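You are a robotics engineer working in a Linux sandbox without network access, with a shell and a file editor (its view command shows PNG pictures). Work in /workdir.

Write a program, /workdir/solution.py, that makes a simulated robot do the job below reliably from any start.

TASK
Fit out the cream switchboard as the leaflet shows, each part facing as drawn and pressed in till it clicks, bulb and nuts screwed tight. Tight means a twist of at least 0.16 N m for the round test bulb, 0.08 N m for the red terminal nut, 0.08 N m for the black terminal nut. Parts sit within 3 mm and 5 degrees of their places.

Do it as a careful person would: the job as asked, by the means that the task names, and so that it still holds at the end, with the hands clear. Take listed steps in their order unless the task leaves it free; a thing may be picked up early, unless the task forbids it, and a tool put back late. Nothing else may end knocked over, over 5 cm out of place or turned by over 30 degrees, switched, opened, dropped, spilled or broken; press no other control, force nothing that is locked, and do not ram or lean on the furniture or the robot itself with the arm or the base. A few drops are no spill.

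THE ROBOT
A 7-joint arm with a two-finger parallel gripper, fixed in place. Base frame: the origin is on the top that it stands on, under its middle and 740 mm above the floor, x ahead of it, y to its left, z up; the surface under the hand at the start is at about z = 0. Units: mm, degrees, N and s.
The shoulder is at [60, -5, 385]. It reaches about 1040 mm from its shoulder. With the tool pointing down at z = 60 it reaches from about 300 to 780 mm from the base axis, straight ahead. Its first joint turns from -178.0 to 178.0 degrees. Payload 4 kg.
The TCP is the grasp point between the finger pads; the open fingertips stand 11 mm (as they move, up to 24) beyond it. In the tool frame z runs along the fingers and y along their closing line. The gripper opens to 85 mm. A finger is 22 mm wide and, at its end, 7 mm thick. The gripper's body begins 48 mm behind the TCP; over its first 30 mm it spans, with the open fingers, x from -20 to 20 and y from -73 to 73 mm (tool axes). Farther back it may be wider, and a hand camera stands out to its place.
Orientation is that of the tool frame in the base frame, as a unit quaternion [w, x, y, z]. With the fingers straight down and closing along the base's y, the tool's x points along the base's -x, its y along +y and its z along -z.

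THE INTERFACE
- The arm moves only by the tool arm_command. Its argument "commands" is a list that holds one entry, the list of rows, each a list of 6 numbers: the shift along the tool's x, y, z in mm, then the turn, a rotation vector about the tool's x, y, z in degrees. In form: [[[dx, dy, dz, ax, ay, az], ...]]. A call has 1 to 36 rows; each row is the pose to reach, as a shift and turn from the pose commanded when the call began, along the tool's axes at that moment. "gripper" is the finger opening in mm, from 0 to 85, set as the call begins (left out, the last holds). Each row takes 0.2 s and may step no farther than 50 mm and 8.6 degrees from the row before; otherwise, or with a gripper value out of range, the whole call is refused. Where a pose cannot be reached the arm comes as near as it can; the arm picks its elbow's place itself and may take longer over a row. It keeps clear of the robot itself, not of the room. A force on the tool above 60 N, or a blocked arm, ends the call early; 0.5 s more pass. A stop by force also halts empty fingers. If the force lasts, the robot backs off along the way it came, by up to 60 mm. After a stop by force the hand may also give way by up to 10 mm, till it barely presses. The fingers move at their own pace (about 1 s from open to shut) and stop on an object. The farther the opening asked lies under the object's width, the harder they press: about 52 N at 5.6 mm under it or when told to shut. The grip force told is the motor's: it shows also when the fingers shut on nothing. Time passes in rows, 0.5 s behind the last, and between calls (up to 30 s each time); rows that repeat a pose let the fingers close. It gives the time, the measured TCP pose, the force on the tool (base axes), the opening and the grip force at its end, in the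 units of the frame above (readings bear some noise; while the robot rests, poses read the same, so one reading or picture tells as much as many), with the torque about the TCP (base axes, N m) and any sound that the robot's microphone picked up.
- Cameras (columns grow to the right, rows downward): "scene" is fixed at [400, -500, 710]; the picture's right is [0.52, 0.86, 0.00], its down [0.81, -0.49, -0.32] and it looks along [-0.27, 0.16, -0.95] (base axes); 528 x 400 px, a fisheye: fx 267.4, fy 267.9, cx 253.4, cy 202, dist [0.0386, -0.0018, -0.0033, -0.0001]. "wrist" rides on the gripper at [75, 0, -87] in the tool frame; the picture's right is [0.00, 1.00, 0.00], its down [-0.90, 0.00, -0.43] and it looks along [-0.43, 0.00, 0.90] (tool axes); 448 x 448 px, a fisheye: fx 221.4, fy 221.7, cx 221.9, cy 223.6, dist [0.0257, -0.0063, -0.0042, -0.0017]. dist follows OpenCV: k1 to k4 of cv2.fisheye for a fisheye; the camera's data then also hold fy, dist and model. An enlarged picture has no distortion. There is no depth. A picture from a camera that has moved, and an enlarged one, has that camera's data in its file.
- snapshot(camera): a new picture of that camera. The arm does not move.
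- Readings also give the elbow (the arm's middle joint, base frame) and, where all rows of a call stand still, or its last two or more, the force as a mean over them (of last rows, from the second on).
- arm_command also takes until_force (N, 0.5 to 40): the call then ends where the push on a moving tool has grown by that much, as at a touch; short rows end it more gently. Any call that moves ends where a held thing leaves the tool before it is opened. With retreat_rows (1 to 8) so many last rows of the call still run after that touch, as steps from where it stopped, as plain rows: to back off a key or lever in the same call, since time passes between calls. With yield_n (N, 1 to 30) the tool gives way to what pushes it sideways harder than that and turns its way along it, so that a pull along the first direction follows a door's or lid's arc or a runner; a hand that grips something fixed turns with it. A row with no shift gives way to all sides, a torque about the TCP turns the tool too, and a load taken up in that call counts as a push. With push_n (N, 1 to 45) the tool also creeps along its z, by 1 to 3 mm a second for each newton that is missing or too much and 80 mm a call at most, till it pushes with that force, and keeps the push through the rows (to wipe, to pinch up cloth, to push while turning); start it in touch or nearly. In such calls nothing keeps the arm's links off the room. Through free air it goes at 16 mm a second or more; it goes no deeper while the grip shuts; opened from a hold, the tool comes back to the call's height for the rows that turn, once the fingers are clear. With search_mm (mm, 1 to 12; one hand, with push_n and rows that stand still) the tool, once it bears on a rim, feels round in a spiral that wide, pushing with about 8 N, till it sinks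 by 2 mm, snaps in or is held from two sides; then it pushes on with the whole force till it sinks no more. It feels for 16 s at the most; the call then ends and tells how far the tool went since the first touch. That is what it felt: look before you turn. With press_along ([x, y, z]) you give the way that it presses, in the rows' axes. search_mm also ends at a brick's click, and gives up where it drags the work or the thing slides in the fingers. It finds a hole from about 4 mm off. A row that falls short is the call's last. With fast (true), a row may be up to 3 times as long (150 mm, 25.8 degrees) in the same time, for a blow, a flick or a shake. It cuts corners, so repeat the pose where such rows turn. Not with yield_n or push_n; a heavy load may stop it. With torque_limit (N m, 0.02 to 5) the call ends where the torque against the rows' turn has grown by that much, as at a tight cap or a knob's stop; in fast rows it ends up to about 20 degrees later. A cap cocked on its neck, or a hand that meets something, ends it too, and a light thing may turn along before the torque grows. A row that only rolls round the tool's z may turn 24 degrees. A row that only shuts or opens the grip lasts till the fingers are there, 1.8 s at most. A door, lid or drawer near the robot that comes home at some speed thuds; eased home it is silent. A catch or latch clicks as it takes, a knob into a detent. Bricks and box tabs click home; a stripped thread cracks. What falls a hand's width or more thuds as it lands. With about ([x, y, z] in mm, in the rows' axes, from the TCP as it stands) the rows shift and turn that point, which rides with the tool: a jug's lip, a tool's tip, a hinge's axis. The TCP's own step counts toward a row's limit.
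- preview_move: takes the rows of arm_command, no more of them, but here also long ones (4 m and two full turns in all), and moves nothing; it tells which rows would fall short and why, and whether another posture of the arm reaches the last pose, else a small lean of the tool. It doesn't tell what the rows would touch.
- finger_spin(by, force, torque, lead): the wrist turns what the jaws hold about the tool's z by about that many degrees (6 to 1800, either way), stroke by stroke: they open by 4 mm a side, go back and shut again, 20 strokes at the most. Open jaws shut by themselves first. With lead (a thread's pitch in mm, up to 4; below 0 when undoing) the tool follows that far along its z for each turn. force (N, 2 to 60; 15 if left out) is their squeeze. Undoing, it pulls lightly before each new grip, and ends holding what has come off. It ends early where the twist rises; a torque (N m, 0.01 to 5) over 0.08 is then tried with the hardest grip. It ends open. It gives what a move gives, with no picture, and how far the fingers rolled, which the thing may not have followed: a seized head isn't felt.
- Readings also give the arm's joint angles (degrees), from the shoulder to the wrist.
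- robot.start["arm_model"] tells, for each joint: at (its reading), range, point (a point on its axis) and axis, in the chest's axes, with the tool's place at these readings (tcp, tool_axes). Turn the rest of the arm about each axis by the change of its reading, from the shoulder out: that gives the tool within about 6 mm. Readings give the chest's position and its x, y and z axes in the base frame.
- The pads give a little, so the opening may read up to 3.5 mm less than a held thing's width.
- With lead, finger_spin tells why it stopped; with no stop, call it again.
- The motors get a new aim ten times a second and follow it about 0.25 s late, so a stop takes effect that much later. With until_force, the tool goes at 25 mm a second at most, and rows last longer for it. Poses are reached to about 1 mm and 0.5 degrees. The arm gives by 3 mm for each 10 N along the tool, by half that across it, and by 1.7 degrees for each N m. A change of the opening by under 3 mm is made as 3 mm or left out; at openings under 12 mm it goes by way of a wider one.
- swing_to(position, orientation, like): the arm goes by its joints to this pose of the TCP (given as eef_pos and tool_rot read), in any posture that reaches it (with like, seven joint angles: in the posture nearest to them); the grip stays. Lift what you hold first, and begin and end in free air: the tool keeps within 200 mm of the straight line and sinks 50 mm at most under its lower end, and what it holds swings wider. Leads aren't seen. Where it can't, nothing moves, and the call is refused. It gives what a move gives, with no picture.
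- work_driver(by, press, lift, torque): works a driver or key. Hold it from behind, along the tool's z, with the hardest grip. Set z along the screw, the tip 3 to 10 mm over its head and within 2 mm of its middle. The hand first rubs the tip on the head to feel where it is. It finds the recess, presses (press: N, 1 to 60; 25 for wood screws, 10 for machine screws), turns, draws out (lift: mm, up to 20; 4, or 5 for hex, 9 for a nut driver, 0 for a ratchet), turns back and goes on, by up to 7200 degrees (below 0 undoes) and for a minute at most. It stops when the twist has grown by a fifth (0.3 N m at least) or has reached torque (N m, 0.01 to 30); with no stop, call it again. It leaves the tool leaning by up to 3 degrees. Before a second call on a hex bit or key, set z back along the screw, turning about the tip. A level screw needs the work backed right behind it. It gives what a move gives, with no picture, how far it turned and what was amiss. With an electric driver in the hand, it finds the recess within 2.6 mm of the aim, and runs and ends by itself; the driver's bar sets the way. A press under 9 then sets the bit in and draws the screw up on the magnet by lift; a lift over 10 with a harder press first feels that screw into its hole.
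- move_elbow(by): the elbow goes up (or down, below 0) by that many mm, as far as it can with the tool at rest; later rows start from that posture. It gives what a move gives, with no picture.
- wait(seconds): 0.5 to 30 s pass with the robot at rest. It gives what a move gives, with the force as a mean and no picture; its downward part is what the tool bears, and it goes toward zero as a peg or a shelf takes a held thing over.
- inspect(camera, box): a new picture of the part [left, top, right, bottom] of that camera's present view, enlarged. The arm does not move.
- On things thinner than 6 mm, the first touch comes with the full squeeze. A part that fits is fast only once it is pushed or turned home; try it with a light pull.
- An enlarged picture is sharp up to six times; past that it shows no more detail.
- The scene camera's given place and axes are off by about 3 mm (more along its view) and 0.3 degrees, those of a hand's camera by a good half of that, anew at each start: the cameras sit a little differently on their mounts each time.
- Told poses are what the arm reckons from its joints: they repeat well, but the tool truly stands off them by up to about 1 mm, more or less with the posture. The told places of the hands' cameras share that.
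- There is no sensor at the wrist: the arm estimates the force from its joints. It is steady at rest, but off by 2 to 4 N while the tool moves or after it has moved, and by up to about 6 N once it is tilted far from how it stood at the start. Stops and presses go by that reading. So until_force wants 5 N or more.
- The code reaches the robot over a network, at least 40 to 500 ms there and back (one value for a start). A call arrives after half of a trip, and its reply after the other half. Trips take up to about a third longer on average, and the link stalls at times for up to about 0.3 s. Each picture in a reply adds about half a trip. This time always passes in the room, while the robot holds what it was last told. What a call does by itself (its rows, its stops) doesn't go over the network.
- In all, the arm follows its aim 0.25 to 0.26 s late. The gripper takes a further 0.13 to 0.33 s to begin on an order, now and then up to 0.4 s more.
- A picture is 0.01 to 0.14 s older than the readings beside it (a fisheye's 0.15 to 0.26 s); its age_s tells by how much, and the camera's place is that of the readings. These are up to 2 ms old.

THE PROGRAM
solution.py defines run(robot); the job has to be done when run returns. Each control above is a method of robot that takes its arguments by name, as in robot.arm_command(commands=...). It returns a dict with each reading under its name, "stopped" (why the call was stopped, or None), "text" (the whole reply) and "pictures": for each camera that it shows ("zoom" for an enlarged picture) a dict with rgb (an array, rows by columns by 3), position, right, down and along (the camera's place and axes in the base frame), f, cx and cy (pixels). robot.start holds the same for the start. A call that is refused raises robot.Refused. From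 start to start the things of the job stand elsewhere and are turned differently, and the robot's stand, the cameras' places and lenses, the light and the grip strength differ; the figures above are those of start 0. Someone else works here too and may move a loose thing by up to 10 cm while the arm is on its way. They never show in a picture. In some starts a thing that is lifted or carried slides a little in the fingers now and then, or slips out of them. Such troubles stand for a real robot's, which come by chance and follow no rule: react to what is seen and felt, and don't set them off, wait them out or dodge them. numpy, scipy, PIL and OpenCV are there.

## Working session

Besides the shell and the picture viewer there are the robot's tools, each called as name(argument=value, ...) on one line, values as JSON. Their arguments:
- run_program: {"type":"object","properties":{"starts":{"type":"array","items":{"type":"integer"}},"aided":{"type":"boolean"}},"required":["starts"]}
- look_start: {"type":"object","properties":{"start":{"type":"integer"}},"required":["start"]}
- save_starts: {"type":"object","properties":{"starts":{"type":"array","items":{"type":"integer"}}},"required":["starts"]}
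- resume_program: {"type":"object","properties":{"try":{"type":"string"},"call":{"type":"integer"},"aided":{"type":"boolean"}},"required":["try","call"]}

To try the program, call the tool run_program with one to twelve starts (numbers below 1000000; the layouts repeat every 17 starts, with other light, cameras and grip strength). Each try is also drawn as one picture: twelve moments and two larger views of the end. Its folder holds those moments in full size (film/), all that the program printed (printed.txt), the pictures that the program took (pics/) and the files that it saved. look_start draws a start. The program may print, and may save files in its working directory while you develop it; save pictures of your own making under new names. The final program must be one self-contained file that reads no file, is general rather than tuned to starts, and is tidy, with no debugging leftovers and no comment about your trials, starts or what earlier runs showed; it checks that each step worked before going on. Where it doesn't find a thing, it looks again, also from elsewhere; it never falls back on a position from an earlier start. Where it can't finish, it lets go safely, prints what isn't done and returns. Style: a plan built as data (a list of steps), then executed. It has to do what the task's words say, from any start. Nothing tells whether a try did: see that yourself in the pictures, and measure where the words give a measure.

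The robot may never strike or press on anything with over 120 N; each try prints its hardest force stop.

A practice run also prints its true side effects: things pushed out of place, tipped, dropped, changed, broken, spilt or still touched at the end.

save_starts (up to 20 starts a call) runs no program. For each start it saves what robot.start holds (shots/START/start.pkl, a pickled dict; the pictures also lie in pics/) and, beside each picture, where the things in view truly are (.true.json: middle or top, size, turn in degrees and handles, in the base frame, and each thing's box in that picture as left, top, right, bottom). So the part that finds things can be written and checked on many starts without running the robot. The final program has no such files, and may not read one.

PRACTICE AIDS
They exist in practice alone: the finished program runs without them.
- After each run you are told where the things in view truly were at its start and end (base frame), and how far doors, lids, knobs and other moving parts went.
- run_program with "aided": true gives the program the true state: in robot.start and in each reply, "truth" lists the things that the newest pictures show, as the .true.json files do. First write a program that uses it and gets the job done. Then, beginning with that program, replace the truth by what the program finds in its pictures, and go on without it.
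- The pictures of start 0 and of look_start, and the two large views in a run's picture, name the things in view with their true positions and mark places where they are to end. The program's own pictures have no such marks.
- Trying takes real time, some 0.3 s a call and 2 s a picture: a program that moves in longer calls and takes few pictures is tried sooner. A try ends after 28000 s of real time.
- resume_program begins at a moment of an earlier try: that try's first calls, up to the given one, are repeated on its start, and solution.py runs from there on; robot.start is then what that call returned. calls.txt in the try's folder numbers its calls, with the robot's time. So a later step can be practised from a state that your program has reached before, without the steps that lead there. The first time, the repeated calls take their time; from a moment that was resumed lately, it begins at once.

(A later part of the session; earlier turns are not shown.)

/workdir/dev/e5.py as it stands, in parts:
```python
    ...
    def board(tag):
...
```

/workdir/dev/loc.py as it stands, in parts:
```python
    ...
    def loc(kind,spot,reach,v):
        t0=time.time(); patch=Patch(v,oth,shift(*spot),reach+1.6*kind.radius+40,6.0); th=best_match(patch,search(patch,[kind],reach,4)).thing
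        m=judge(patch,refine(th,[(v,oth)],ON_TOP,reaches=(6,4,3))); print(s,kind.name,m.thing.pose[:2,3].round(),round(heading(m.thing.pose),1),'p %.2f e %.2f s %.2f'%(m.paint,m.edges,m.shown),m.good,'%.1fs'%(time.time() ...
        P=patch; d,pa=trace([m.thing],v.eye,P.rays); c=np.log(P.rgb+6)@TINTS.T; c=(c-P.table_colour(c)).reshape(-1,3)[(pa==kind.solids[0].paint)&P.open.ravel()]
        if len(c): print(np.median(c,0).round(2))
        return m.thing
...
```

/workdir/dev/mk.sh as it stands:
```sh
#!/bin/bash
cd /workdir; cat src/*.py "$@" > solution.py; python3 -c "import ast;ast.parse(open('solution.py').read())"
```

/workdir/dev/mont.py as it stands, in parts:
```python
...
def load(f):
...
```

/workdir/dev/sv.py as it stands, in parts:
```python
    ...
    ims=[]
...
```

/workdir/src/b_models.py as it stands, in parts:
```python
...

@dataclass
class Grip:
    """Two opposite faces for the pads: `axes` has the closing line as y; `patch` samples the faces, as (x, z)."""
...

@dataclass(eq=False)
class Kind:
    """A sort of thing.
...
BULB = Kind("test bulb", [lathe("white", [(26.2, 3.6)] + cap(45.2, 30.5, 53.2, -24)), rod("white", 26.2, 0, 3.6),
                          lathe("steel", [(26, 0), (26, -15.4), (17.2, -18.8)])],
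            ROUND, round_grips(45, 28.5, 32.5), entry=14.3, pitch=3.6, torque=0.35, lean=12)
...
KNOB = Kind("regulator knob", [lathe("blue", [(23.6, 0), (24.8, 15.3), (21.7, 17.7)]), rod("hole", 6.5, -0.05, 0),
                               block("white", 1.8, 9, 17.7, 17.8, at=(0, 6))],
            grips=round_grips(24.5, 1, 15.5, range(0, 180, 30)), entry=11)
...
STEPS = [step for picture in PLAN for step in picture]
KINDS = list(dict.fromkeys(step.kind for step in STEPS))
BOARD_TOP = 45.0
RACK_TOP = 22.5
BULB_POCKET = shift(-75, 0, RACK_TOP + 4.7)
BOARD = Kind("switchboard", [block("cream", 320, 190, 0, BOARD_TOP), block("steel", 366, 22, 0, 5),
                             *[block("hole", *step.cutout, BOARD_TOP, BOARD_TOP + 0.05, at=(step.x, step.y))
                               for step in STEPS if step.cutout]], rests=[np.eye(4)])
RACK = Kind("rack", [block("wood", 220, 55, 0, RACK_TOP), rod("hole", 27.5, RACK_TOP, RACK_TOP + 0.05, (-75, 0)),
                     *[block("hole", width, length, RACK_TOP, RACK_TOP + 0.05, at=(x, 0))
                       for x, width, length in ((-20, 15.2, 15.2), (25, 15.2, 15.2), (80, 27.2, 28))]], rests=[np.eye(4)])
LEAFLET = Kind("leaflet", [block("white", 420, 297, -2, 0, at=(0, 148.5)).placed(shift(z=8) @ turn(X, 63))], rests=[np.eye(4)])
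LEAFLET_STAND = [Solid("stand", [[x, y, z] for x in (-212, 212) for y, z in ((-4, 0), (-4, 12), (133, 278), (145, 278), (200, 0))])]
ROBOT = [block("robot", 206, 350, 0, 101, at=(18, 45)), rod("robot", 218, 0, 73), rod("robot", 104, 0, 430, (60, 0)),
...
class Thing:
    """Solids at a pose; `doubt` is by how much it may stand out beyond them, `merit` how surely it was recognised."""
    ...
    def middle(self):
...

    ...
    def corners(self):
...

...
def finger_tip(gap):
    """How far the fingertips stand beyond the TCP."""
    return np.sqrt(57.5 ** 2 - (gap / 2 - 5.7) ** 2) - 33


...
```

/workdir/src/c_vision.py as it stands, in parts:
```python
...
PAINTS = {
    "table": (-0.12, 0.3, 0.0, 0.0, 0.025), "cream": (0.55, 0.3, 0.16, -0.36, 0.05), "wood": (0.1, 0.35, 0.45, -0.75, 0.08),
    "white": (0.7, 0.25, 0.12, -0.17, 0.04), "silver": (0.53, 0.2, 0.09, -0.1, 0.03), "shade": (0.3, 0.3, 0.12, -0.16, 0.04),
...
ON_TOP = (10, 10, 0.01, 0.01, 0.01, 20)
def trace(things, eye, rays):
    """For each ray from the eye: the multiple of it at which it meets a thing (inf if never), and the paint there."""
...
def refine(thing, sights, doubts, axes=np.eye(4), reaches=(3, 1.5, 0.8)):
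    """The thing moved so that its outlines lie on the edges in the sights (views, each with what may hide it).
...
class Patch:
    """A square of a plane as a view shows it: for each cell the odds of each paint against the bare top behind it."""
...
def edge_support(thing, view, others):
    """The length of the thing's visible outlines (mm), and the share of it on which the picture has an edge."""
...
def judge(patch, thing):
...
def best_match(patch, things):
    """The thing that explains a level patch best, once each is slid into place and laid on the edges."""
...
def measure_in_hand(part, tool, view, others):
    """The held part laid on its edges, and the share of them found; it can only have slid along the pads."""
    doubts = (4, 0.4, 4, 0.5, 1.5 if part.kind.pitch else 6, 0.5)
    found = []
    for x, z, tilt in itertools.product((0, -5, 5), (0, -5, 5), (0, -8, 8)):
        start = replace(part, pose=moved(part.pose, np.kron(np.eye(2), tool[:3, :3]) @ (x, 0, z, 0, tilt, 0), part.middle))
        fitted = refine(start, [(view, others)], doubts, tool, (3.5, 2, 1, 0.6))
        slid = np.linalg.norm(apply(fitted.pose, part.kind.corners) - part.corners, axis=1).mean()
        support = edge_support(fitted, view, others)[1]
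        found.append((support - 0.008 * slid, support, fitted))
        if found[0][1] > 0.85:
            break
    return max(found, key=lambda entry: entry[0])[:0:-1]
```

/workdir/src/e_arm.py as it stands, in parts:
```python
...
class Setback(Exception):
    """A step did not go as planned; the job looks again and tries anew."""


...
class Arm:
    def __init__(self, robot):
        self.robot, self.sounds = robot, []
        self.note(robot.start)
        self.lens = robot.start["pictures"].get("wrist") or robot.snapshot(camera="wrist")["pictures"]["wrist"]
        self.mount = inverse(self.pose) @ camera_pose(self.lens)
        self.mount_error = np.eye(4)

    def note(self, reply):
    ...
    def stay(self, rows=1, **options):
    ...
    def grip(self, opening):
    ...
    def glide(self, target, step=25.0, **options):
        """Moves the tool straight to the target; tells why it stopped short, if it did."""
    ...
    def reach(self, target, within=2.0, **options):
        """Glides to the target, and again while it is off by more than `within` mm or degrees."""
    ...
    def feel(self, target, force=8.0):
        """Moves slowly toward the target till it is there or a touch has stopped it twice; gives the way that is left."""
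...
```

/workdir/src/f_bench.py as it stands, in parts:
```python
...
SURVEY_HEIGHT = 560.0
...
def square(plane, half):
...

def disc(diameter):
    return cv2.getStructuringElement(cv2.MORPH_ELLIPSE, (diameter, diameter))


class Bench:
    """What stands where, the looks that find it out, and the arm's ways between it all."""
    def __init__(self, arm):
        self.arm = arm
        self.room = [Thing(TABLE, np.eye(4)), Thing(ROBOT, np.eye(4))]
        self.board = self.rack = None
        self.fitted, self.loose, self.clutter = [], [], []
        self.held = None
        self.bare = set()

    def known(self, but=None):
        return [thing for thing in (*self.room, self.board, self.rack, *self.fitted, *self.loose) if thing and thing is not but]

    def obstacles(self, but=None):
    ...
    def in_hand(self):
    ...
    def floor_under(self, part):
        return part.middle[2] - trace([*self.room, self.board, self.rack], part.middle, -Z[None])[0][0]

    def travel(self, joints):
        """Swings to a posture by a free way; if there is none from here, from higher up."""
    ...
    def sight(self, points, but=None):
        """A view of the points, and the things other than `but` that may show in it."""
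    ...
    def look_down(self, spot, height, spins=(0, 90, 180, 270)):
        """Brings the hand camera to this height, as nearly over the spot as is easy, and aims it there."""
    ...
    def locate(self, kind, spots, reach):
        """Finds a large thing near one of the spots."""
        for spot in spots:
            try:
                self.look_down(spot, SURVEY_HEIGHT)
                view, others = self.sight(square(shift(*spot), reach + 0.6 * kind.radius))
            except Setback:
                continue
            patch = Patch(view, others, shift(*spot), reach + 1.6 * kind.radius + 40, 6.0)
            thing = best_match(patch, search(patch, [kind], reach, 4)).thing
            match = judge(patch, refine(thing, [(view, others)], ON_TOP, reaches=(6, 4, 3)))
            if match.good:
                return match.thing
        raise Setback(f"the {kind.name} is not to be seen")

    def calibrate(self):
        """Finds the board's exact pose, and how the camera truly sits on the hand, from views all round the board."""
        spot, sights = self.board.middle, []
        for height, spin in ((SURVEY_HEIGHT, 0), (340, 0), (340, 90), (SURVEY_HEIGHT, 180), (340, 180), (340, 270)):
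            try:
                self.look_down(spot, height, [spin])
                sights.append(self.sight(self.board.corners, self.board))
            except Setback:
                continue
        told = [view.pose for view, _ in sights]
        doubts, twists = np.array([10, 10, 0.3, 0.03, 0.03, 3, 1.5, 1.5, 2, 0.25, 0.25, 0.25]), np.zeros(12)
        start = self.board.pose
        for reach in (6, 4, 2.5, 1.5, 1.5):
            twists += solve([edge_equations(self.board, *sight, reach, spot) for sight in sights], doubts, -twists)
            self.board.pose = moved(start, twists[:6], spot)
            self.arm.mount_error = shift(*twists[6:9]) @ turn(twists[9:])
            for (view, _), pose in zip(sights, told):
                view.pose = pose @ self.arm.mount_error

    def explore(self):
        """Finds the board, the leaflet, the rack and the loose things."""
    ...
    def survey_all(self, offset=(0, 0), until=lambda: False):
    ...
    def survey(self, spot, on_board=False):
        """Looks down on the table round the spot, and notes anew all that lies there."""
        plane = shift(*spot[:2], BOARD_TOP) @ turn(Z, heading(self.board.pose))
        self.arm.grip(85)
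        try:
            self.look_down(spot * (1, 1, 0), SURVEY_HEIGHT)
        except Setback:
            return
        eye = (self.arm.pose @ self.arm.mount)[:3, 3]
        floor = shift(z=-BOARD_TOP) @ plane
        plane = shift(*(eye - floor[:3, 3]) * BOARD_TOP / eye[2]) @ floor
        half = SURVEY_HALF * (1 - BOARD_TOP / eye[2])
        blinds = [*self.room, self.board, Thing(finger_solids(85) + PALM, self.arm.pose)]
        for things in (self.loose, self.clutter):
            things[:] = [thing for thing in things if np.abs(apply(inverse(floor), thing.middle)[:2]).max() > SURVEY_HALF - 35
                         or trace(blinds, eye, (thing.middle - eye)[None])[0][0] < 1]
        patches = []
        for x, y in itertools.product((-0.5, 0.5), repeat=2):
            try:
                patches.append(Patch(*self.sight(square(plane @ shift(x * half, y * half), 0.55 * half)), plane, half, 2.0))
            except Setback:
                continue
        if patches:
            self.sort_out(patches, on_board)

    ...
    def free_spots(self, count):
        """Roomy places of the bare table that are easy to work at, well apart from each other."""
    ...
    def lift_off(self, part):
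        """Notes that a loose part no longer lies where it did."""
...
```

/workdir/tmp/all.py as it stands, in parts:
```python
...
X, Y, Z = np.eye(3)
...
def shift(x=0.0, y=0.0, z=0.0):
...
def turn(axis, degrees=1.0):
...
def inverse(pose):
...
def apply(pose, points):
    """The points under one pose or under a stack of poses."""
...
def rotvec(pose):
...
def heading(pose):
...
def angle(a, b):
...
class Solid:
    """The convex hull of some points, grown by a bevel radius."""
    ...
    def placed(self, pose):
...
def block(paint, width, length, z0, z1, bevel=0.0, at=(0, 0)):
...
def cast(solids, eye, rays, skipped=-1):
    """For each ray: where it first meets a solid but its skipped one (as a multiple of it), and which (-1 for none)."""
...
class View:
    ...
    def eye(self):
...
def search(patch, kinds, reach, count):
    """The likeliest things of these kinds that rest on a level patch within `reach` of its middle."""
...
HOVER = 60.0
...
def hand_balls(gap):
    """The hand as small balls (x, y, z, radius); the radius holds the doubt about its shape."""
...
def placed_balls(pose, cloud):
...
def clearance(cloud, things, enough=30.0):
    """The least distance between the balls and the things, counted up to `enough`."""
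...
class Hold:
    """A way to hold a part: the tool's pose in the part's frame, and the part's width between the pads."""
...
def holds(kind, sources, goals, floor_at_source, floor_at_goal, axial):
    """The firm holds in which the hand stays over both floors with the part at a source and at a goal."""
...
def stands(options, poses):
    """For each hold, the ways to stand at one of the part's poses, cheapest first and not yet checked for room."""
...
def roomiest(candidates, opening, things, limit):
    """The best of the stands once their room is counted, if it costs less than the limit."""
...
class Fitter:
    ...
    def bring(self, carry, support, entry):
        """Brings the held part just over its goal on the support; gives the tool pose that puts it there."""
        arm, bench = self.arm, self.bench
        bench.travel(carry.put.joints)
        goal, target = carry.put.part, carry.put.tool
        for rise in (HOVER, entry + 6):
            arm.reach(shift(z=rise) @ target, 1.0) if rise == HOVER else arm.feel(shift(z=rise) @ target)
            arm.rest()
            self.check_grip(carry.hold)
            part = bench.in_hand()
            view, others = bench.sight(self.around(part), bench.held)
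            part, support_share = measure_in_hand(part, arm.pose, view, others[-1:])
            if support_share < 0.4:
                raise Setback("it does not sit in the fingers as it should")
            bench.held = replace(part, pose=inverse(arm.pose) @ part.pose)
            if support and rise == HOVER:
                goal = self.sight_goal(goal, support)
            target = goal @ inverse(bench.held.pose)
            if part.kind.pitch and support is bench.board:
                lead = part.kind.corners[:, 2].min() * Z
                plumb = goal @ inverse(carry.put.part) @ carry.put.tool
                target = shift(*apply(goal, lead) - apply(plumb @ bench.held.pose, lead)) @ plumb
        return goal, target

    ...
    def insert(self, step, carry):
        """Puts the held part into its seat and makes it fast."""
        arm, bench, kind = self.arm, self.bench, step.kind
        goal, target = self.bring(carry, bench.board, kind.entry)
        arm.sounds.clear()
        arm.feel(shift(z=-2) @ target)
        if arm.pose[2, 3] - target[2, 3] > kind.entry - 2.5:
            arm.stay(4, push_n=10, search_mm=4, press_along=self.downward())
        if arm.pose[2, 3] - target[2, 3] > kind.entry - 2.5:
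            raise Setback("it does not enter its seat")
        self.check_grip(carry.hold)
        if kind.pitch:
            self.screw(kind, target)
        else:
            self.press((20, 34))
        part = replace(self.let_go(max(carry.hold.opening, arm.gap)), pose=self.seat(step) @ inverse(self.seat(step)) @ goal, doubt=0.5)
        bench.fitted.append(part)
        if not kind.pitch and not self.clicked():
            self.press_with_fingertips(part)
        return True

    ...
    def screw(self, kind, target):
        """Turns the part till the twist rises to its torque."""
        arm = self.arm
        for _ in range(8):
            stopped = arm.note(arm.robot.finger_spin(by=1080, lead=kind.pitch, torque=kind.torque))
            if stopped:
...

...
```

```bash
cd /workdir && df -h . | tail -1 && du -sh runs && ls runs/020_start0 runs/020_start0/pics | head -40 && cat runs/020_start0/calls.txt | head -8 && cat dev/stats.py dev/t_common.py | head -120
```

```text
/dev/vda        252G  2.1G   80G   3% /
637M	runs
runs/020_start0:
bt_1.pkl
bt_2.pkl
bt_3.pkl
bt_4.pkl
btm_3.pkl
btm_4.pkl
bts_3.pkl
bts_4.pkl
calls.txt
film
film.png
lamp_1.pkl
lamp_2.pkl
lamp_3.pkl
lamp_4.pkl
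lampm_3.pkl
lampm_4.pkl
lamps_3.pkl
lamps_4.pkl
pics
printed.txt
rn_1.pkl
rn_2.pkl
solution.py

runs/020_start0/pics:
309_wrist.json
309_wrist.png
325_zoom.json
325_zoom.png
331_zoom.json
331_zoom.png
357_zoom.json
357_zoom.png
364_zoom.json
364_zoom.png
367_zoom.json
367_zoom.png
386_zoom.json
1 1.2 s arm_command
2 4.9 s swing_to
3 6.0 s arm_command
4 7.0 s arm_command
5 8.0 s arm_command
6 8.9 s arm_command
7 11.1 s arm_command
8 12.1 s arm_command
from sv import *
def dots(th,v,others=(),im=None,k=1):
    if im is None: im=cv2.resize(v.rgb.astype(np.uint8),None,fx=k,fy=k,interpolation=cv2.INTER_CUBIC)
    for p in outline(th,v,others,3)[1]:
        q=np.round((p+.5)*k-.5).astype(int); im[q[1],q[0]]=(0,255,0)
    return im
if __name__=='__main__':
  out=[]; ims=[]
  for s in sorted(SURV):
    vs=tiles(s); res=[]
    for t in truth(s):
        P=apply(t.pose,t.kind.middle); v=min(vs,key=lambda v:np.abs(v.project(P)-224).max())
        if not v.shows(v.project(P),55): continue
        t0=time.time(); r=refine(t,[(v,())],ON_TOP,reaches=(5,3,1.5,.8)); dt=time.time()-t0
        d=apply(r.pose,t.kind.middle)-P; res.append((*d[:2],heading(r.pose@inverse(t.pose))))
        out.append((s,v.name,t.kind.name,r.pose))
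        if s in (2,9):
            c=(v.project(P)*2).astype(int); ims.append(cv2.copyMakeBorder(dots(r,v,k=2),120,120,120,120,0)[c[1]+20:c[1]+220,c[0]+20:c[0]+220])
    res=np.array(res); print(s,len(res),np.median(np.abs(res),0).round(1),np.abs(res).max(0).round(1),'%.3f'%dt)
  pickle.dump(out,open('/workdir/tmp/fits.pkl','wb')); show(grid(ims,7))


import pickle
def say(tag,arm):
    r=arm.reply; print(tag,r['eef_pos'],'F',np.round(arm.force,1),'T',r['torque'],'gap',r['finger_gap'],'t',r['t'],'|',(r['stopped'] or '').replace('the force on the tool changed by as much as was asked; the commanded pose now lies on the row','FORCE')[:150],'|',{k:v for k,v in r.items() if k not in KEYS and not k.startswith('stopped')})
KEYS=('stopped','text','t','eef_pos','tool_rot','wrist_force','torque','finger_gap','finger_force','joint angles','elbow','pictures','truth','chest position','chest axes','mean force',"joints allow a turn about the tool's z of")
def snap(arm,name,P,rad=45):
    v=arm.look(P+lattice([-rad]*3,[rad]*3,2*rad)*0.7)
    if v is None: print('no view',name); return
    pickle.dump(dict(pic=dict(rgb=v.rgb.astype(np.uint8),f=v.f,cx=v.centre[0],cy=v.centre[1],right=v.pose[:3,0],down=v.pose[:3,1],along=v.pose[:3,2],position=v.eye),p=arm.pose[:3,3],R=arm.pose[:3,:3],extra=arm.gap),open(name+'.pkl','wb'))
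def level(k,R):
    R=R@shift(*-k.middle); return shift(z=-apply(R,k.corners)[:,2].min())@R
def mk(k,x,y,yaw,tilt=0): return Thing(k.solids,shift(x,y)@turn(Z,yaw)@level(k,turn(Y,-tilt)),0,k)
BP=shift(270,149.4)@turn(Z,270)
FIXED=[Thing(BOARD,BP),Thing(RACK,BP@shift(-315.5,115)),Thing(LEAFLET,BP@shift(-31,243)@turn(Z,5)),Thing(ROBOT,np.eye(4)),Thing(TABLE,np.eye(4)),Thing(WALLS,BP)]
PARTS=dict(rt=mk(RED_TERMINAL,421,619,-23,90),bt=mk(BLACK_TERMINAL,517,466,70,90),holder=mk(HOLDER,127,333,-67),ws=mk(WHITE_SOCKET,418,-5,-150),bs=mk(BLACK_SOCKET,316,-193,-28),reg=mk(REGULATOR,391,-324,-37),main=mk(MAIN,433,176,74),fuse=mk(FUSE_BASE,276,591,-38),pilot=mk(PILOT,440,248,22,90),
 p1=mk(PIANO,348,-103,-119,90),p2=mk(PIANO,252,-111,29,90),p3=mk(PIANO,170,-121,-123),p4=mk(PIANO,154,-218,95,90),car=mk(CARRIER,201,428,-33,90),knob=mk(KNOB,414,-117,40),rn=mk(RED_NUT,518,-183,0),bn=mk(BLACK_NUT,432,-191,0),
 lamp=mk(NIGHT_LAMP,234.3,342.6,116,90),bulb=Thing(BULB.solids,shift(295.5,428.5,16.1)@turn(Z,12)@turn(X,-77.7),0,BULB))
def others(p): return FIXED+[o for o in PARTS.values() if o is not p]
def travel(arm,joints,p=None,hold=None):
    cloud=hand_balls(round(arm.gap))
    if hold: cloud=np.concatenate([cloud,balls(apply(inverse(hold.tool),p.kind.corners),3)])
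    route=plan_route(arm.joints,joints,cloud,others(p if hold else None))
    for q in route: arm.swing(q)
def seat(k,n=0):
    st=[s for s in PLAN if s.kind is k][n]; return BP@shift(st.x,st.y,BOARD_TOP+st.z)
def fetch(arm,name,goals,floor):
    p=PARTS[name]; c=plan_carry(p.kind,p.pose,goals,(p.floor if hasattr(p,'floor') else 0,floor),others(p),others(p))
    tl=lambda T:round(angle(T[:3,2],-Z)*(1 if T[2,0]>=0 else -1))
    print('==',name,'w%.0f hold %.1f pick %.1f (%d) put %.1f (%d)'%(c.hold.width,c.hold.cost,c.pick.cost,tl(c.pick.tool),c.put.cost,tl(c.put.tool)))
    arm.grip(c.hold.opening); travel(arm,c.pick.joints); arm.reach(shift(z=30)@c.pick.tool,0.6)
    if arm.glide(c.pick.tool,5,until_force=8): say('STOP',arm)
    arm.reach(c.pick.tool,0.6); arm.grip(c.hold.width-8); say('grip',arm)
    if name=='holder' and arm.gap<45:
        arm.grip(60); arm.reach(shift(z=HOVER)@c.pick.tool); p.pose=mk(HOLDER,70,368,-67).pose; return fetch(arm,name,goals,floor)
    arm.reach(shift(z=HOVER)@c.pick.tool); travel(arm,c.put.joints,p,c.hold); arm.rest(); snap(arm,name+'_1',(arm.pose@inverse(c.hold.tool))[:3,3]); return p,c
def lower(arm,name,p,c,extra=2,force=8):
    arm.reach(shift(z=p.kind.entry+4)@c.put.tool,0.5); snap(arm,name+'_2',c.put.part[:3,3]+[0,0,15])
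    arm.glide(shift(z=-extra)@c.put.tool,1.5,until_force=force); say('down %s'%np.round(arm.pose[:3,3]-c.put.tool[:3,3],1),arm)
def press(arm,c,levels=(15,25,35,45)):
    for n in levels:
        arm.stay(10,push_n=n,press_along=(arm.pose[:3,:3].T@-Z).tolist()); say('push%d %s'%(n,np.round(arm.pose[:3,3]-c.put.tool[:3,3],1)),arm)
        if arm.reply.get('heard'): break
def leave(arm,name,p,c):
    arm.grip(c.hold.opening); snap(arm,name+'_3',c.put.part[:3,3]+[0,0,10]); arm.reach(shift(z=HOVER)@c.put.tool); p.pose=c.put.part; arm.rest(); snap(arm,name+'_4',c.put.part[:3,3]+[0,0,10])
def fit_in(arm,name,n=0):
    k=PARTS[name].kind; S=seat(k,n); p,c=fetch(arm,name,S@k.spins,S[2,3]); lower(arm,name,p,c); press(arm,c); leave(arm,name,p,c)
def stand_up(arm,name,x,y):
    k=PARTS[name].kind; p,c=fetch(arm,name,np.array([shift(x,y)@turn(Z,a)@k.rests[0] for a in range(0,360,30)]),0)
    arm.reach(shift(z=5)@c.put.tool,0.5); arm.glide(shift(z=-3)@c.put.tool,1,until_force=5); say('set %s'%np.round(arm.pose[:3,3]-c.put.tool[:3,3],1),arm); leave(arm,name+'s',p,c)
def into_rack(arm,name,x,z):
    k=PARTS[name].kind; S=FIXED[1].pose@shift(x,0,z); p,c=fetch(arm,name,S@k.spins,RACK_TOP); lower(arm,name+'r',p,c,10,5); c.put.part=arm.pose@inverse(c.hold.tool); c.put.part=shift(z=c.put.part[2,3]-z)@S; c.put.tool=arm.pose; leave(arm,name+'r',p,c); p.floor=RACK_TOP

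_hop=Arm.hop
def hop(self,j):
    t=self.reply['t']; a=self.joints; _hop(self,j); dt=self.reply['t']-t; dq=np.abs(j-a).max()
    if dt>dq/20+2 or np.abs(self.joints-j).max()>6: print('HOP',a.round(),j.round(),self.joints.round(),'dq %.0f dt %.1f'%(dq,dt))
Arm.hop=hop
```

```bash
cd /workdir && export OMP_NUM_THREADS=1 OPENBLAS_NUM_THREADS=1 && python3 - <<'E'
import re
def sub(f,a,b,n=1):
    s=open(f).read(); assert s.count(a)>=1,(f,a); open(f,'w').write(s.replace(a,b) if n==0 else s.replace(a,b,n))
sub('src/b_models.py','LEAFLET = Kind("leaflet", [block("white", 420, 297, -2, 0, at=(0, 148.5)).placed(shift(z=8) @ turn(X, 63))], rests=[np.eye(4)])',
 'LEAFLET = Kind("leaflet", [block("white", 420, 302, -2, 0, at=(0, 151)).placed(turn(X, 60.3))], rests=[np.eye(4)])')
sub('src/b_models.py','((-4, 0), (-4, 12), (133, 278), (145, 278), (200, 0))','((-8, 0), (-8, 10), (146, 268), (158, 268), (200, 0))')
sub('src/b_models.py','@dataclass\nclass Step:','@dataclass(eq=False)\nclass Step:')
sub('src/c_vision.py','"cream": (0.55, 0.3, 0.16, -0.36, 0.05), "wood": (0.1, 0.35, 0.45, -0.75, 0.08)','"cream": (0.58, 0.3, 0.15, -0.3, 0.04), "wood": (0.28, 0.35, 0.32, -0.57, 0.06)')
sub('src/c_vision.py','''    doubts = (4, 0.4, 4, 0.5, 1.5 if part.kind.pitch else 6, 0.5)
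''','''    doubts = (4, 0.4, 4, 0.5, 1.5 if part.kind.pitch else 6, 3 if part.kind is KNOB else 0.5)
''')
sub('src/e_arm.py','''    """A step did not go as planned; the job looks again and tries anew."""
''','''    """A step did not go as planned; the job looks again at the given spots and tries anew."""

    def __init__(self, message, *spots):
        super().__init__(message)
        self.spots = list(spots)
''')
sub('src/f_bench.py','self.fitted, self.loose, self.clutter = [], [], []','self.fitted, self.loose, self.clutter = {}, [], []')
sub('src/f_bench.py','''        return [thing for thing in (*self.room, self.board, self.rack, *self.fitted, *self.loose) if thing and thing is not but]
''','''        things = (*self.room, self.board, self.rack, *self.fitted.values(), *self.loose)
        return [thing for thing in things if thing and thing is not but]
''')
sub('src/f_bench.py','''            match = judge(patch, refine(thing, [(view, others)], ON_TOP, reaches=(6, 4, 3)))
''','''            thing = refine(thing, [(view, others)], ON_TOP, reaches=(20, 12, 8, 5, 3))
            patch = Patch(view, others, shift(*thing.middle[:2]), 1.6 * kind.radius + 20, kind.radius / 70)
            match = best_match(patch, [thing, replace(thing, pose=thing.pose @ turn(Z, 180))])
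''')
sub('src/f_bench.py','''                         or trace(blinds, eye, (thing.middle - eye)[None])[0][0] < 1]''','''                         or trace(blinds, eye, (thing.middle - eye)[None])[0][0] < 1 or self.floor_under(thing) == RACK_TOP]''')
sub('src/f_bench.py','''        return part.middle[2] - trace([*self.room, self.board, self.rack], part.middle, -Z[None])[0][0]
''','''        """The height of the table, the rack or the board, whichever is under the part."""
        for support, top in ((self.rack, RACK_TOP), (self.board, BOARD_TOP)):
            if np.all(np.abs(apply(inverse(support.pose), part.middle)[:2]) < support.solids[0].high[:2]):
                return top
        return 0.0
''')
E
cat > src/g_job.py <<'E'


# ---------------------------------------------------------------------------------------------------------------------
# The job
# ---------------------------------------------------------------------------------------------------------------------

SQUEEZE = 8.0
MOST_MOVES = 14


def upright(part):
    return angle(part.pose[:3, 2], Z) < 20


def around(part, margin=10):
    """Points that frame a part in a picture."""
    return part.middle + (part.corners - part.middle) * (1 + margin / part.kind.radius)


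class Fitter:
    """Carries out the steps of the plan."""

    def __init__(self, robot):
        self.arm = Arm(robot)
        self.bench = Bench(self.arm)
        self.hold = None
        self.fast = set()

    def seat(self, step):
        return self.bench.board.pose @ shift(step.x, step.y, BOARD_TOP + step.z)

    def fit(self, step):
        """Brings a part of the step's kind home, by as many moves as it takes; tells whether it is."""
        for _ in range(MOST_MOVES):
            try:
                if step not in self.bench.fitted:
                    self.move(step)
                elif self.is_home(step):
                    return True
                elif step.kind.pitch:
                    self.screw_anew(step)
                else:
                    self.press_with_fingertips(step)
            except Setback as setback:
                print(f"{step.kind.name}: {setback}; trying anew")
                self.recover(setback.spots)
            except LookupError as lack:
                print(f"{step.kind.name}: {lack}")
                break
        return False

    def move(self, step):
        """One move of a loose part: into the seat if it can be held for that, else to where it can."""
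        kind, seat = step.kind, self.seat(step)
        parts = self.find(kind)
        for part in filter(upright, parts):
            carry = self.plan(part, seat @ kind.spins, seat[2, 3], bool(kind.pitch))
            if carry:
                if self.pick(part, carry):
                    self.insert(step, carry.put)
                return
        for part in parts:
            for goals, floor, support in self.halfway_places(part):
                carry = self.plan(part, goals, floor)
                if carry:
                    if self.pick(part, carry):
                        self.set_down(carry.put, support)
                    return
        raise Setback("the hand has no room to take it", parts[0].middle)

    def plan(self, part, goals, floor, axial=False):
        return plan_carry(part.kind, part.pose, goals, (self.bench.floor_under(part), floor), self.bench.obstacles(part), axial)

    def find(self, kind):
        """The loose parts of a kind, surest first; looks for one if none is known."""
        bench = self.bench
        wanted = sum(step.kind is kind for step in STEPS if step not in bench.fitted)

        def parts():
            return sorted((part for part in bench.loose if part.kind is kind), key=lambda part: -part.merit)[:wanted]

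        if not parts():
            bench.survey(bench.board.middle, on_board=True)
        for offset in ((0, 0), (150, 130), (-150, -130)):
            bench.survey_all(offset, until=parts)
        if not parts():
            raise LookupError("it is nowhere to be seen")
        return parts()

    def halfway_places(self, part):
        """Where to take a part that cannot go into its seat as it lies, best first: goals, their floor, their support."""
        bench, kind = self.bench, part.kind
        if kind is BULB:
            yield bench.rack.pose @ BULB_POCKET @ kind.spins, RACK_TOP, bench.rack
        rests = sorted(kind.rests[2:], key=lambda rest: -rest[2, :3] @ part.pose[2, :3])
        spots = bench.free_spots(4)
        for rest in ([] if kind is BULB else kind.rests[:1]) + rests[:3]:
            goals = [shift(*spot) @ turn(Z, yaw) @ rest for spot in spots for yaw in range(0, 360, 30)]
            if goals:
                yield np.array(goals), 0.0, None

    def pick(self, part, carry):
        """Takes the part up; gives False if a close look shows that the move has to be planned anew."""
        arm, bench, hold = self.arm, self.bench, carry.hold
        arm.grip(hold.opening)
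        bench.travel(carry.pick.joints)
        arm.reach(shift(z=HOVER) @ carry.pick.tool)
        arm.rest()
        match = confirm(part, *bench.sight(around(part), part), (4, 4, 0.3, 1, 1, 8))
        if not match.good:
            raise self.lost(part, "it is not where it was seen")
        part.pose, part.doubt = match.thing.pose, 1.0
        source = min(part.pose @ part.kind.spins, key=lambda pose: np.linalg.norm(rotvec(inverse(pose) @ carry.pick.part)))
        change = np.linalg.norm(apply(source, part.kind.corners) - apply(carry.pick.part, part.kind.corners), axis=1).max()
        tool = source @ hold.tool
        if change > 8 or clearance(placed_balls(tool, hand_balls(hold.opening)), bench.obstacles(part)[1:], 5) < 0:
            return False
        arm.reach(shift(z=HOVER - 15) @ tool, 1.0)
        if arm.feel(tool) > 2.5:
            raise self.lost(part, "the hand met something on its way down")
        arm.grip(hold.width - SQUEEZE)
        if abs(arm.gap - hold.width) > 3.5:
            arm.grip(max(hold.opening, arm.gap + 6))
            raise self.lost(part, "the fingers did not shut on it as they should")
        bench.lift_off(part)
        bench.held, self.hold = replace(part, pose=inverse(arm.pose) @ source), hold
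        self.rise()
        self.check_grip()
        return True

    def lost(self, part, message):
        self.bench.loose.remove(part)
        return Setback(message, part.middle)

    def rise(self):
        self.arm.glide(shift(z=HOVER) @ self.arm.pose, 12)

    def check_grip(self):
        if abs(self.arm.gap - self.hold.width) > 3.5:
            raise Setback("it has slipped in the fingers")

    def measure_held(self):
        """Looks how the held part sits in the fingers."""
        arm, bench = self.arm, self.bench
        arm.rest()
        self.check_grip()
        part = bench.in_hand()
        view, others = bench.sight(around(part), bench.held)
        part, support = measure_in_hand(part, arm.pose, view, others[-1:])
        if support < 0.4:
            raise Setback("it does not sit in the fingers as it should")
        bench.held = replace(part, pose=inverse(arm.pose) @ part.pose)

    def bring(self, stand, support, entry):
        """Brings the held part just over its goal on the support; gives the goal and the tool pose that puts it there."""
        arm, bench = self.arm, self.bench

        def target():
            if bench.held.kind.pitch and support is bench.board:
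                lead = bench.held.kind.corners[:, 2].min() * Z
                plumb = goal @ self.hold.tool
                return shift(*apply(goal, lead) - apply(plumb @ bench.held.pose, lead)) @ plumb
            return goal @ inverse(bench.held.pose)

        bench.travel(stand.joints)
        arm.reach(shift(z=HOVER) @ stand.tool, 1.0)
        self.measure_held()
        goal = self.sight_goal(stand.part, support) if support else stand.part
        arm.reach(shift(z=HOVER - 10) @ target(), 1.0)
        if arm.feel(shift(z=entry + 6) @ target()) > 3:
            raise Setback("something is in the way to its place", goal[:3, 3])
        self.measure_held()
        arm.feel(shift(z=entry + 3) @ target())
        return goal, target()

    def sight_goal(self, goal, support):
        """The goal on the board or the rack, set right by a look at what is round it."""
        bench = self.bench
        near = [part for part in bench.fitted.values() if support is bench.board and np.linalg.norm(part.middle - goal[:3, 3]) < 110]
        whole = Thing(support.solids + [solid.placed(inverse(support.pose) @ part.pose) for part in near for solid in part.solids],
                      support.pose)
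        view, others = bench.sight(square(goal, 75), support)
        others = [thing for thing in others if thing not in near]
        doubts = (1, 1, 0.4, 0.02, 0.02, 0.1) if support is bench.board else (4, 4, 0.4, 0.02, 0.02, 2)
        seen = refine(whole, [(view, others)], doubts, reaches=(2 * doubts[0], 1.5, 1, 0.7))
        return seen.pose @ inverse(support.pose) @ goal

    def set_down(self, stand, support):
        """Stands the held part on the table or in the rack."""
        goal, target = self.bring(stand, support, 15 if support else 2)
        if self.arm.feel(shift(z=-2.5) @ target, 5) > 7:
            raise Setback("something is in the way where it was to stand", goal[:3, 3])
        self.check_grip()
        self.bench.loose.append(self.let_go(goal, 2.0))

    def let_go(self, pose, doubt):
        """Opens the fingers and lifts the hand off; gives the part, as left at that pose."""
        part, self.bench.held = replace(self.bench.held, pose=pose, doubt=doubt), None
        self.arm.grip(max(self.hold.opening, self.arm.gap))
        self.rise()
        return part

    def insert(self, step, stand):
        """Puts the held part into its seat and makes it fast."""
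        arm, bench, kind = self.arm, self.bench, step.kind
        goal, target = self.bring(stand, bench.board, kind.entry)

        def entered():
            return arm.pose[2, 3] - target[2, 3] < kind.entry - 2.5

        arm.sounds.clear()
        arm.feel(shift(z=-2) @ target)
        if not entered():
            arm.stay(4, push_n=10, search_mm=4, press_along=self.downward())
        if not entered():
            raise Setback("it does not enter its seat")
        self.check_grip()
        if kind.pitch:
            self.screw(step)
        else:
            self.press(step, (20, 34))
        bench.fitted[step] = self.let_go(self.seat(step) @ turn(Z, heading(inverse(self.seat(step)) @ stand.part)), 0.5)

    def downward(self):
        return (-self.arm.pose[2, :3]).tolist()

    def press(self, step, forces):
        """Pushes down ever harder till the part clicks."""
        for force in (*forces, None):
            if any("snap" in sound or "click" in sound for sound in self.arm.sounds):
                self.fast.add(step)
                return
            if force:
                self.arm.stay(12, push_n=force, press_along=self.downward())

    def screw(self, step):
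        """Turns the part till the twist rises to its torque."""
        for _ in range(8):
            stopped = self.arm.note(self.arm.robot.finger_spin(by=1080, lead=step.kind.pitch, torque=step.kind.torque))
            if stopped:
                if "torque" in stopped:
                    self.fast.add(step)
                return

    def is_home(self, step):
        """Whether the part has clicked or is tight, and a look shows it down in its seat."""
        arm, bench, part = self.arm, self.bench, self.bench.fitted[step]
        if np.linalg.norm(arm.pose[:3, 3] - part.middle) > 2 * HOVER:
            bench.look_down(part.middle, 300)
        arm.rest()
        height, support = measure_in_seat(part, *bench.sight(around(part), part))
        if support < 0.4:
            del bench.fitted[step]
            self.fast.discard(step)
            raise Setback("it is not in its seat", part.middle)
        if height > 2.5:
            self.fast.discard(step)
        part.doubt = max(height, 0.5)
        return step in self.fast

    def go_over(self, step, options):
        """Brings the hand over the part in its seat in the best of these holds; gives the tool pose at the part."""
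        part = self.bench.fitted[step]
        choices = sorted(itertools.chain(*stands(options, part.pose @ part.kind.spins)), key=lambda stand: stand.cost)
        stand = roomiest(choices, round(self.arm.gap), self.bench.obstacles(part), 14)
        if not stand:
            raise Setback("the hand has no room at its seat")
        self.bench.travel(stand.joints)
        self.arm.reach(shift(z=HOVER - 15) @ stand.tool, 1.0)
        return stand.tool

    def press_with_fingertips(self, step):
        kind, gap = step.kind, step.kind.press_gap
        top = 100 - cast(kind.solids, np.array([0, gap / 2 + 3, 100]), -Z[None])[0][0]
        options = [Hold(shift(z=top) @ turn(Z, spin) @ turn(Y, 180 + lean) @ shift(z=-finger_tip(gap)), gap, 0)
                   for spin in (0, 180) for lean in (0, -6, 6, -12, 12, -18, 18)]
        self.arm.grip(gap)
        tool = self.go_over(step, options)
        self.arm.sounds.clear()
        self.arm.feel(shift(z=-2) @ tool)
        self.press(step, (30, 45))
        self.rise()

    def screw_anew(self, step):
        part, kind = self.bench.fitted[step], step.kind
        seat = part.pose[None]
        hold = min(holds(kind, seat, seat, seat[0, 2, 3], seat[0, 2, 3], True), key=lambda option: option.cost)
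        self.arm.grip(hold.opening)
        tool = self.go_over(step, [hold])
        if self.arm.feel(shift(z=part.doubt) @ tool) > 2.5:
            raise Setback("the hand met something on its way down")
        self.screw(step)
        self.rise()

    def put_aside(self):
        """Lays what the hand still holds on a free place."""
        arm, bench = self.arm, self.bench
        hold = replace(self.hold, tool=inverse(bench.held.pose))
        for goals, _, _ in self.halfway_places(bench.in_hand()):
            stand = roomiest(stands([hold], goals)[0], hold.opening, bench.obstacles(), 14)
            if stand:
                bench.travel(stand.joints)
                arm.reach(shift(z=HOVER) @ stand.tool)
                arm.feel(stand.tool, 5)
                return bench.loose.append(self.let_go(stand.part, 4.0))
        raise Setback("there is no place to put it down")

    def recover(self, spots):
        """After a setback: lifts the hand, puts down what it still holds, and looks where things have got to."""
        arm, bench = self.arm, self.bench
        for attempt in range(3):
            try:
                self.rise()
                if bench.held and arm.gap < self.hold.width - SQUEEZE + 1.5:
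                    spots.append(bench.in_hand().middle)
                    bench.held = None
                if bench.held:
                    self.put_aside()
                break
            except Setback as setback:
                print(f"{setback}; trying anew")
        if bench.held:
            arm.feel(shift(z=-arm.pose[2, 3]) @ arm.pose, 5)
            spots.append(self.let_go(bench.in_hand().pose, 0).middle)
        for spot in spots:
            bench.survey(spot, on_board=True)


def run(robot):
    fitter, done = Fitter(robot), []
    try:
        fitter.bench.explore()
        for step in STEPS:
            beneath = [other for other in STEPS if (other.x, other.y) == (step.x, step.y) and other.z < step.z]
            if all(other in done for other in beneath) and fitter.fit(step):
                done.append(step)
    except Setback as setback:
        print(f"Stopped: {setback}")
    fitter.rise()
    undone = [step.kind.name for step in STEPS if step not in done]
    print("Not done: " + ", ".join(undone) if undone else "The switchboard is fitted out.")
E
cat >> src/c_vision.py <<'E'


def measure_in_seat(part, view, others):
    """How far a part stands above the pose at which it is home, and the share of its edges found there."""
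    found = []
    for rise in np.arange(0, part.kind.entry, 3.0):
        start = replace(part, pose=shift(z=rise) @ part.pose)
        fitted = refine(start, [(view, others)], (0.4, 0.4, 3, 1, 1, 1), reaches=(1.5, 1, 0.6))
        found.append((edge_support(fitted, view, others)[1], (fitted.pose - part.pose)[2, 3]))
    return max(found)[::-1]
E
cat > dev/log.py <<'E'


# ---- dev logging ----
import pickle, os, sys, time, traceback
_print = print
_S = dict(n=0, arm=None, fit=None, calls=0)
_LOG = open('log.txt', 'w', buffering=1)
os.makedirs('dbg', exist_ok=True)
def log(*a):
    t = _S['arm'].reply['t'] if _S['arm'] else 0
    _print('%6.0f #%d' % (t, _S['calls']), *a, file=_LOG)
def print(*a):
    log('!!', *a); _print('#%d' % _S['calls'], *a)
_ALL = {k.name: k for k in KINDS + [BOARD, RACK, LEAFLET]}
def pack(t):
    return (t.kind.name if t.kind else [(s.paint, s.points, s.bevel) for s in t.solids], t.pose, t.doubt, t.merit)
def unpack(p):
    k = _ALL[p[0]] if isinstance(p[0], str) else None
    return Thing(k.solids if k else [Solid(*s) for s in p[0]], p[1], p[2], k, p[3])
def dump(tag, view, others, things, extra=None, text=''):
    _S['n'] += 1; name = 'dbg/%03d_%s' % (_S['n'], tag.replace(' ', '_'))
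    pickle.dump(dict(rgb=view.rgb.astype(np.uint8), f=view.f, cx=view.centre[0], cy=view.centre[1], pose=view.pose, others=[pack(t) for t in others],
                     things=[pack(t) for t in things], extra=extra, text=text), open(name + '.pkl', 'wb'))
    log(name, text)
def rest_of(t):
    return int(np.argmax([(apply(t.kind.spins, r[2, :3]) @ t.pose[2, :3]).max() for r in t.kind.rests]))
def mtext(m): return '%s r%d %s p%.2f e%.2f s%.2f %s' % (m.thing.kind.name, rest_of(m.thing), m.thing.middle.round(1), m.paint, m.edges, m.shown, 'ok' if m.good else 'BAD')
def diff(a, b, axes=np.eye(4)):
    d = min((b @ s for s in a.kind.spins), key=lambda p: np.linalg.norm(rotvec(inverse(p) @ a.pose)))
    R = axes[:3, :3]
    return '%s %s' % (((apply(a.pose, a.kind.middle) - apply(d, a.kind.middle)) @ R).round(1), (rotvec(a.pose @ inverse(d)) @ R).round(1))
_recognise, _confirm, _mih, _mis, _plan_carry = recognise, confirm, measure_in_hand, measure_in_seat, plan_carry
def recognise(view, others, spot, kinds):
    m = _recognise(view, others, spot, kinds); dump('rec', view, others, [m.thing], spot, mtext(m)); return m
def confirm(part, view, others, doubts):
    m = _confirm(part, view, others, doubts); dump('confirm ' + part.kind.name, view, others, [part, m.thing], doubts, mtext(m) + ' d ' + diff(m.thing, part.pose)); return m
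def measure_in_hand(part, tool, view, others):
    p, s = _mih(part, tool, view, others); dump('hand ' + part.kind.name, view, others, [part, p], tool, 'e%.2f d(tool) %s gap %.1f' % (s, diff(p, part.pose, tool), _S['arm'].gap)); return p, s
def measure_in_seat(part, view, others):
    h, s = _mis(part, view, others); dump('seat ' + part.kind.name, view, others, [part, replace(part, pose=shift(z=h) @ part.pose)], None, 'e%.2f h %.1f' % (s, h)); return h, s
def plan_carry(kind, pose, goals, *a, **k):
    t0 = time.process_time(); c = _plan_carry(kind, pose, goals, *a, **k); tl = lambda T: round(angle(T[:3, 2], -Z))
    log('plan', kind.name, len(goals), 'none' if not c else 'w%.0f hold %.1f pick %.1f (%d) put %.1f (%d) at %s' % (c.hold.width, c.hold.cost, c.pick.cost, tl(c.pick.tool), c.put.cost, tl(c.put.tool), c.put.part[:3, 3].round()), '%.1fs' % (time.process_time() - t0))
    return c
def wrap(cls, name, before=None, after=None):
    f = getattr(cls, name)
    def g(self, *a, **k):
        if before: before(self, *a, **k)
        r = f(self, *a, **k)
        if after: after(self, r, *a, **k)
        return r
    setattr(cls, name, g)
class Counting:
    def __init__(self, robot): self._r = robot
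    def __getattr__(self, name):
        f = getattr(self._r, name)
        if name in ('start', 'Refused'): return f
        def g(**k):
            _S['calls'] += 1
            r = f(**k)
            if r.get('stopped') or r.get('heard') or name == 'finger_spin' or 'push_n' in k:
                log('  ', name, {a: b for a, b in k.items() if a in ('push_n', 'search_mm', 'until_force', 'by')}, r['eef_pos'], 'F', r['wrist_force'], 'gap', r['finger_gap'], 'heard', r.get('heard'), '|', (r.get('stopped') or '').replace('the force on the tool changed by as much as was asked; the commanded pose now lies on the row', 'FORCE')[:170],
                    {a: b for a, b in r.items() if a not in _KEYS and not a.startswith('stopped')})
            return r
        return g
_KEYS = ('heard', 'text', 't', 'eef_pos', 'tool_rot', 'wrist_force', 'torque', 'finger_gap', 'finger_force', 'joint angles', 'elbow', 'pictures', 'truth', 'chest position', 'chest axes', 'mean force', "joints allow a turn about the tool's z of")
def save_state(f, tag):
    b = f.bench
    pickle.dump(dict(calls=_S['calls'], room=[pack(t) for t in b.room], board=pack(b.board), rack=b.rack and pack(b.rack), fitted={STEPS.index(s): pack(t) for s, t in b.fitted.items()},
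                     loose=[pack(t) for t in b.loose], clutter=[pack(t) for t in b.clutter], bare=b.bare, fast=[STEPS.index(s) for s in f.fast], mount_error=f.arm.mount_error, joints=f.arm.joints), open('dbg/state_%s.pkl' % tag, 'wb'))
def load_state(f, path):
    d = pickle.load(open(path, 'rb')); b = f.bench
    b.room, b.loose, b.clutter = ([unpack(p) for p in d[k]] for k in ('room', 'loose', 'clutter'))
    b.board, b.rack, b.bare = unpack(d['board']), unpack(d['rack']), d['bare']
    b.fitted = {STEPS[k]: unpack(p) for k, p in d['fitted'].items()}; f.fast = {STEPS[k] for k in d['fast']}; f.arm.mount_error = d['mount_error']; _S['calls'] += d['calls']
def _begin(self, robot): _S['fit'] = self
wrap(Fitter, '__init__', _begin)
wrap(Arm, '__init__', None, lambda self, r, robot: _S.update(arm=self))
wrap(Fitter, 'fit', lambda self, step: (log('=====', STEPS.index(step), step.kind.name), save_state(self, '%02d' % STEPS.index(step))))
wrap(Bench, 'locate', None, lambda self, t, kind, *a: log('located', kind.name, t.pose[:3, 3].round(1), round(heading(t.pose), 1), 'merit %.2f' % t.merit))
wrap(Bench, 'calibrate', None, lambda self, r: log('calibrated', self.board.pose[:3, 3].round(2), round(heading(self.board.pose), 2), self.arm.mount_error[:3, 3].round(2), rotvec(self.arm.mount_error).round(2)))
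wrap(Bench, 'survey', lambda self, spot, **k: log('survey', spot.round()))
wrap(Bench, 'sort_out', lambda self, patches, *a: [dump('tile', p.view, p.others, []) for p in patches])
wrap(Bench, 'explore', None, lambda self, r: (log('explored', sorted((t.kind.name, rest_of(t), round(float(t.merit), 2)) for t in self.loose), 'clutter', [t.middle.round().tolist() for t in self.clutter]), save_state(_S['fit'], 'explored'),
     (lambda have, want: have != want and print('census: missing', [n for n in set(want) for _ in range(want.count(n) - have.count(n))], 'extra', [n for n in set(have) for _ in range(have.count(n) - want.count(n))]))(sorted(t.kind.name for t in self.loose), sorted(s.kind.name for s in STEPS))))
wrap(Bench, 'travel', None, lambda self, r, j: log('  travel to', self.arm.pose[:3, 3].round(), self.arm.joints.round()))
wrap(Fitter, 'sight_goal', None, lambda self, g, goal, support: log('  goal shift', (g - goal)[:3, 3].round(2), rotvec(g @ inverse(goal)).round(2)))
wrap(Fitter, 'bring', None, lambda self, r, *a: log('  target', r[1][:3, 3].round(1), 'at', self.arm.pose[:3, 3].round(1), 'rot', rotvec(inverse(r[1]) @ self.arm.pose).round(1)))
wrap(Fitter, 'press_with_fingertips', lambda self, step: print('fingertips', step.kind.name))
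wrap(Fitter, 'screw_anew', lambda self, step: print('screw anew', step.kind.name))
_run = run
def run(robot):
    try:
        _run(Counting(robot))
    except Exception:
        print(traceback.format_exc()[-900:])
    log('end; cpu %.0f' % time.process_time())
E
cat > dev/x_explore.py <<'E'
STEPS_ALL = list(STEPS)
Fitter.fit = lambda self, step: True
E
dev/mk.sh dev/log.py dev/x_explore.py; cd dev; sed -i 's/m=judge(patch,refine(th,\[(v,oth)\],ON_TOP,reaches=(6,4,3)))/th=refine(th,[(v,oth)],ON_TOP,reaches=(20,12,8,5,3)); patch=Patch(v,oth,shift(*th.middle[:2]),1.6*kind.radius+20,kind.radius\/70); m=best_match(patch,[th,replace(th,pose=th.pose@turn(Z,180))])/' loc.py; python3 loc.py
```

```text
0 switchboard [270. 151.] -90.2 p 0.78 e 0.99 s 1.00 True 1.1s | [ 0.69  0.15 -0.29]
0 leaflet [505. 181.] -83.9 p 0.80 e 0.71 s 0.82 True 0.7s | [ 0.67  0.13 -0.17]
0 rack [385. 467.] -89.9 p 0.76 e 0.88 s 0.97 True 0.4s | [ 0.3   0.32 -0.57]
1 switchboard [368. -17.] -135.0 p 0.80 e 0.98 s 1.00 True 1.1s | [ 0.64  0.15 -0.29]
1 leaflet [ 529. -185.] -129.0 p 0.82 e 0.99 s 0.83 True 0.7s | [ 0.77  0.13 -0.18]
1 rack [670. 127.] -134.7 p 0.77 e 0.83 s 1.00 True 0.4s | [ 0.31  0.32 -0.56]
3 switchboard [268. 249.] -89.9 p 0.80 e 0.93 s 1.00 True 1.0s | [ 0.64  0.15 -0.3 ]
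3 leaflet [506. 294.] -95.7 p 0.81 e 0.98 s 0.80 True 0.6s | [ 0.64  0.13 -0.17]
3 rack [382. 559.] 90.7 p 0.78 e 0.87 s 0.78 True 0.3s | [ 0.25  0.32 -0.57]
6 switchboard [269. 251.] -90.1 p 0.88 e 0.94 s 0.70 True 1.0s | [ 0.5   0.16 -0.32]
6 leaflet [515. 227.] -87.4 p 0.77 e 0.71 s 0.74 True 0.7s | [ 0.68  0.14 -0.2 ]
6 rack [386. 560.] 90.5 p 0.79 e 0.88 s 0.78 True 0.3s | [ 0.21  0.32 -0.57]
11 switchboard [ 222. -156.] -135.0 p 0.82 e 0.98 s 0.85 True 1.1s | [ 0.69  0.15 -0.29]
11 leaflet [ 328. -378.] -131.8 p 0.79 e 0.61 s 0.80 True 0.7s | [ 0.78  0.13 -0.18]
11 rack [527. -13.] -135.0 p 0.79 e 0.77 s 1.00 True 0.4s | [ 0.31  0.33 -0.59]
13 switchboard [269. 200.] -90.0 p 0.81 e 0.99 s 1.00 True 1.1s | [ 0.63  0.15 -0.3 ]
13 leaflet [497. 149.] -83.2 p 0.82 e 0.69 s 0.87 True 0.7s | [ 0.74  0.13 -0.17]
13 rack [384. 515.] -89.5 p 0.76 e 0.89 s 1.00 True 0.4s | [ 0.29  0.32 -0.56]
9 switchboard [298. -87.] -135.0 p 0.77 e 0.99 s 0.97 True 1.1s | [ 0.71  0.14 -0.27]
9 leaflet [ 461. -264.] -134.4 p 0.79 e 0.59 s 0.77 True 0.7s | [ 0.71  0.13 -0.17]
9 rack [585.  56.] -130.0 p 0.78 e 0.87 s 0.96 True 0.4s | [ 0.3   0.33 -0.59]
5 switchboard [271. 149.] -90.1 p 0.84 e 0.98 s 1.00 True 1.3s | [ 0.64  0.15 -0.29]
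5 leaflet [503. 106.] -90.7 p 0.81 e 0.72 s 0.84 True 0.6s | [ 0.7   0.13 -0.18]
5 rack [385. 466.] -89.8 p 0.76 e 0.87 s 1.00 True 0.4s | [ 0.31  0.32 -0.57]
```

```bash
cd /workdir && python3 - <<'E'
s=open('src/f_bench.py').read()
a=s.index('        for spot in spots:\n            try:\n                self.look_down(spot, SURVEY_HEIGHT)\n                view, others = self.sight(square(shift(*spot), reach')
b=s.index('    def calibrate')
s=s[:a]+'''        for spot in spots:
            try:
                self.look_down(spot, SURVEY_HEIGHT)
                view, others = self.sight(square(shift(*spot), reach + 0.6 * kind.radius))
                patch = Patch(view, others, shift(*spot), reach + 1.6 * kind.radius + 40, 6.0)
                thing = best_match(patch, search(patch, [kind], reach, 4)).thing
                view, others = self.sight(around(thing, 50))
            except Setback:
                continue
            thing = refine(thing, [(view, others)], ON_TOP, reaches=(20, 14, 10, 7, 5, 3))
            patch = Patch(view, others, shift(*thing.middle[:2]), 1.6 * kind.radius + 20, kind.radius / 70)
            match = best_match(patch, [thing, replace(thing, pose=thing.pose @ turn(Z, 180))])
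            if match.good:
                return match.thing
        raise Setback(f"the {kind.name} is not to be seen")

'''+s[b:]
around='''def around(part, margin=10):
    """Points that frame a part in a picture."""
    return part.middle + (part.corners - part.middle) * (1 + margin / part.kind.radius)


'''
s=s.replace('def disc(diameter):',around.replace('a part in','a thing in').replace('part','thing')+'def disc(diameter):')
open('src/f_bench.py','w').write(s)
g=open('src/g_job.py').read(); g=g.replace(around,''); open('src/g_job.py','w').write(g)
E
dev/mk.sh dev/log.py dev/x_explore.py
```

```text
(no output)
```

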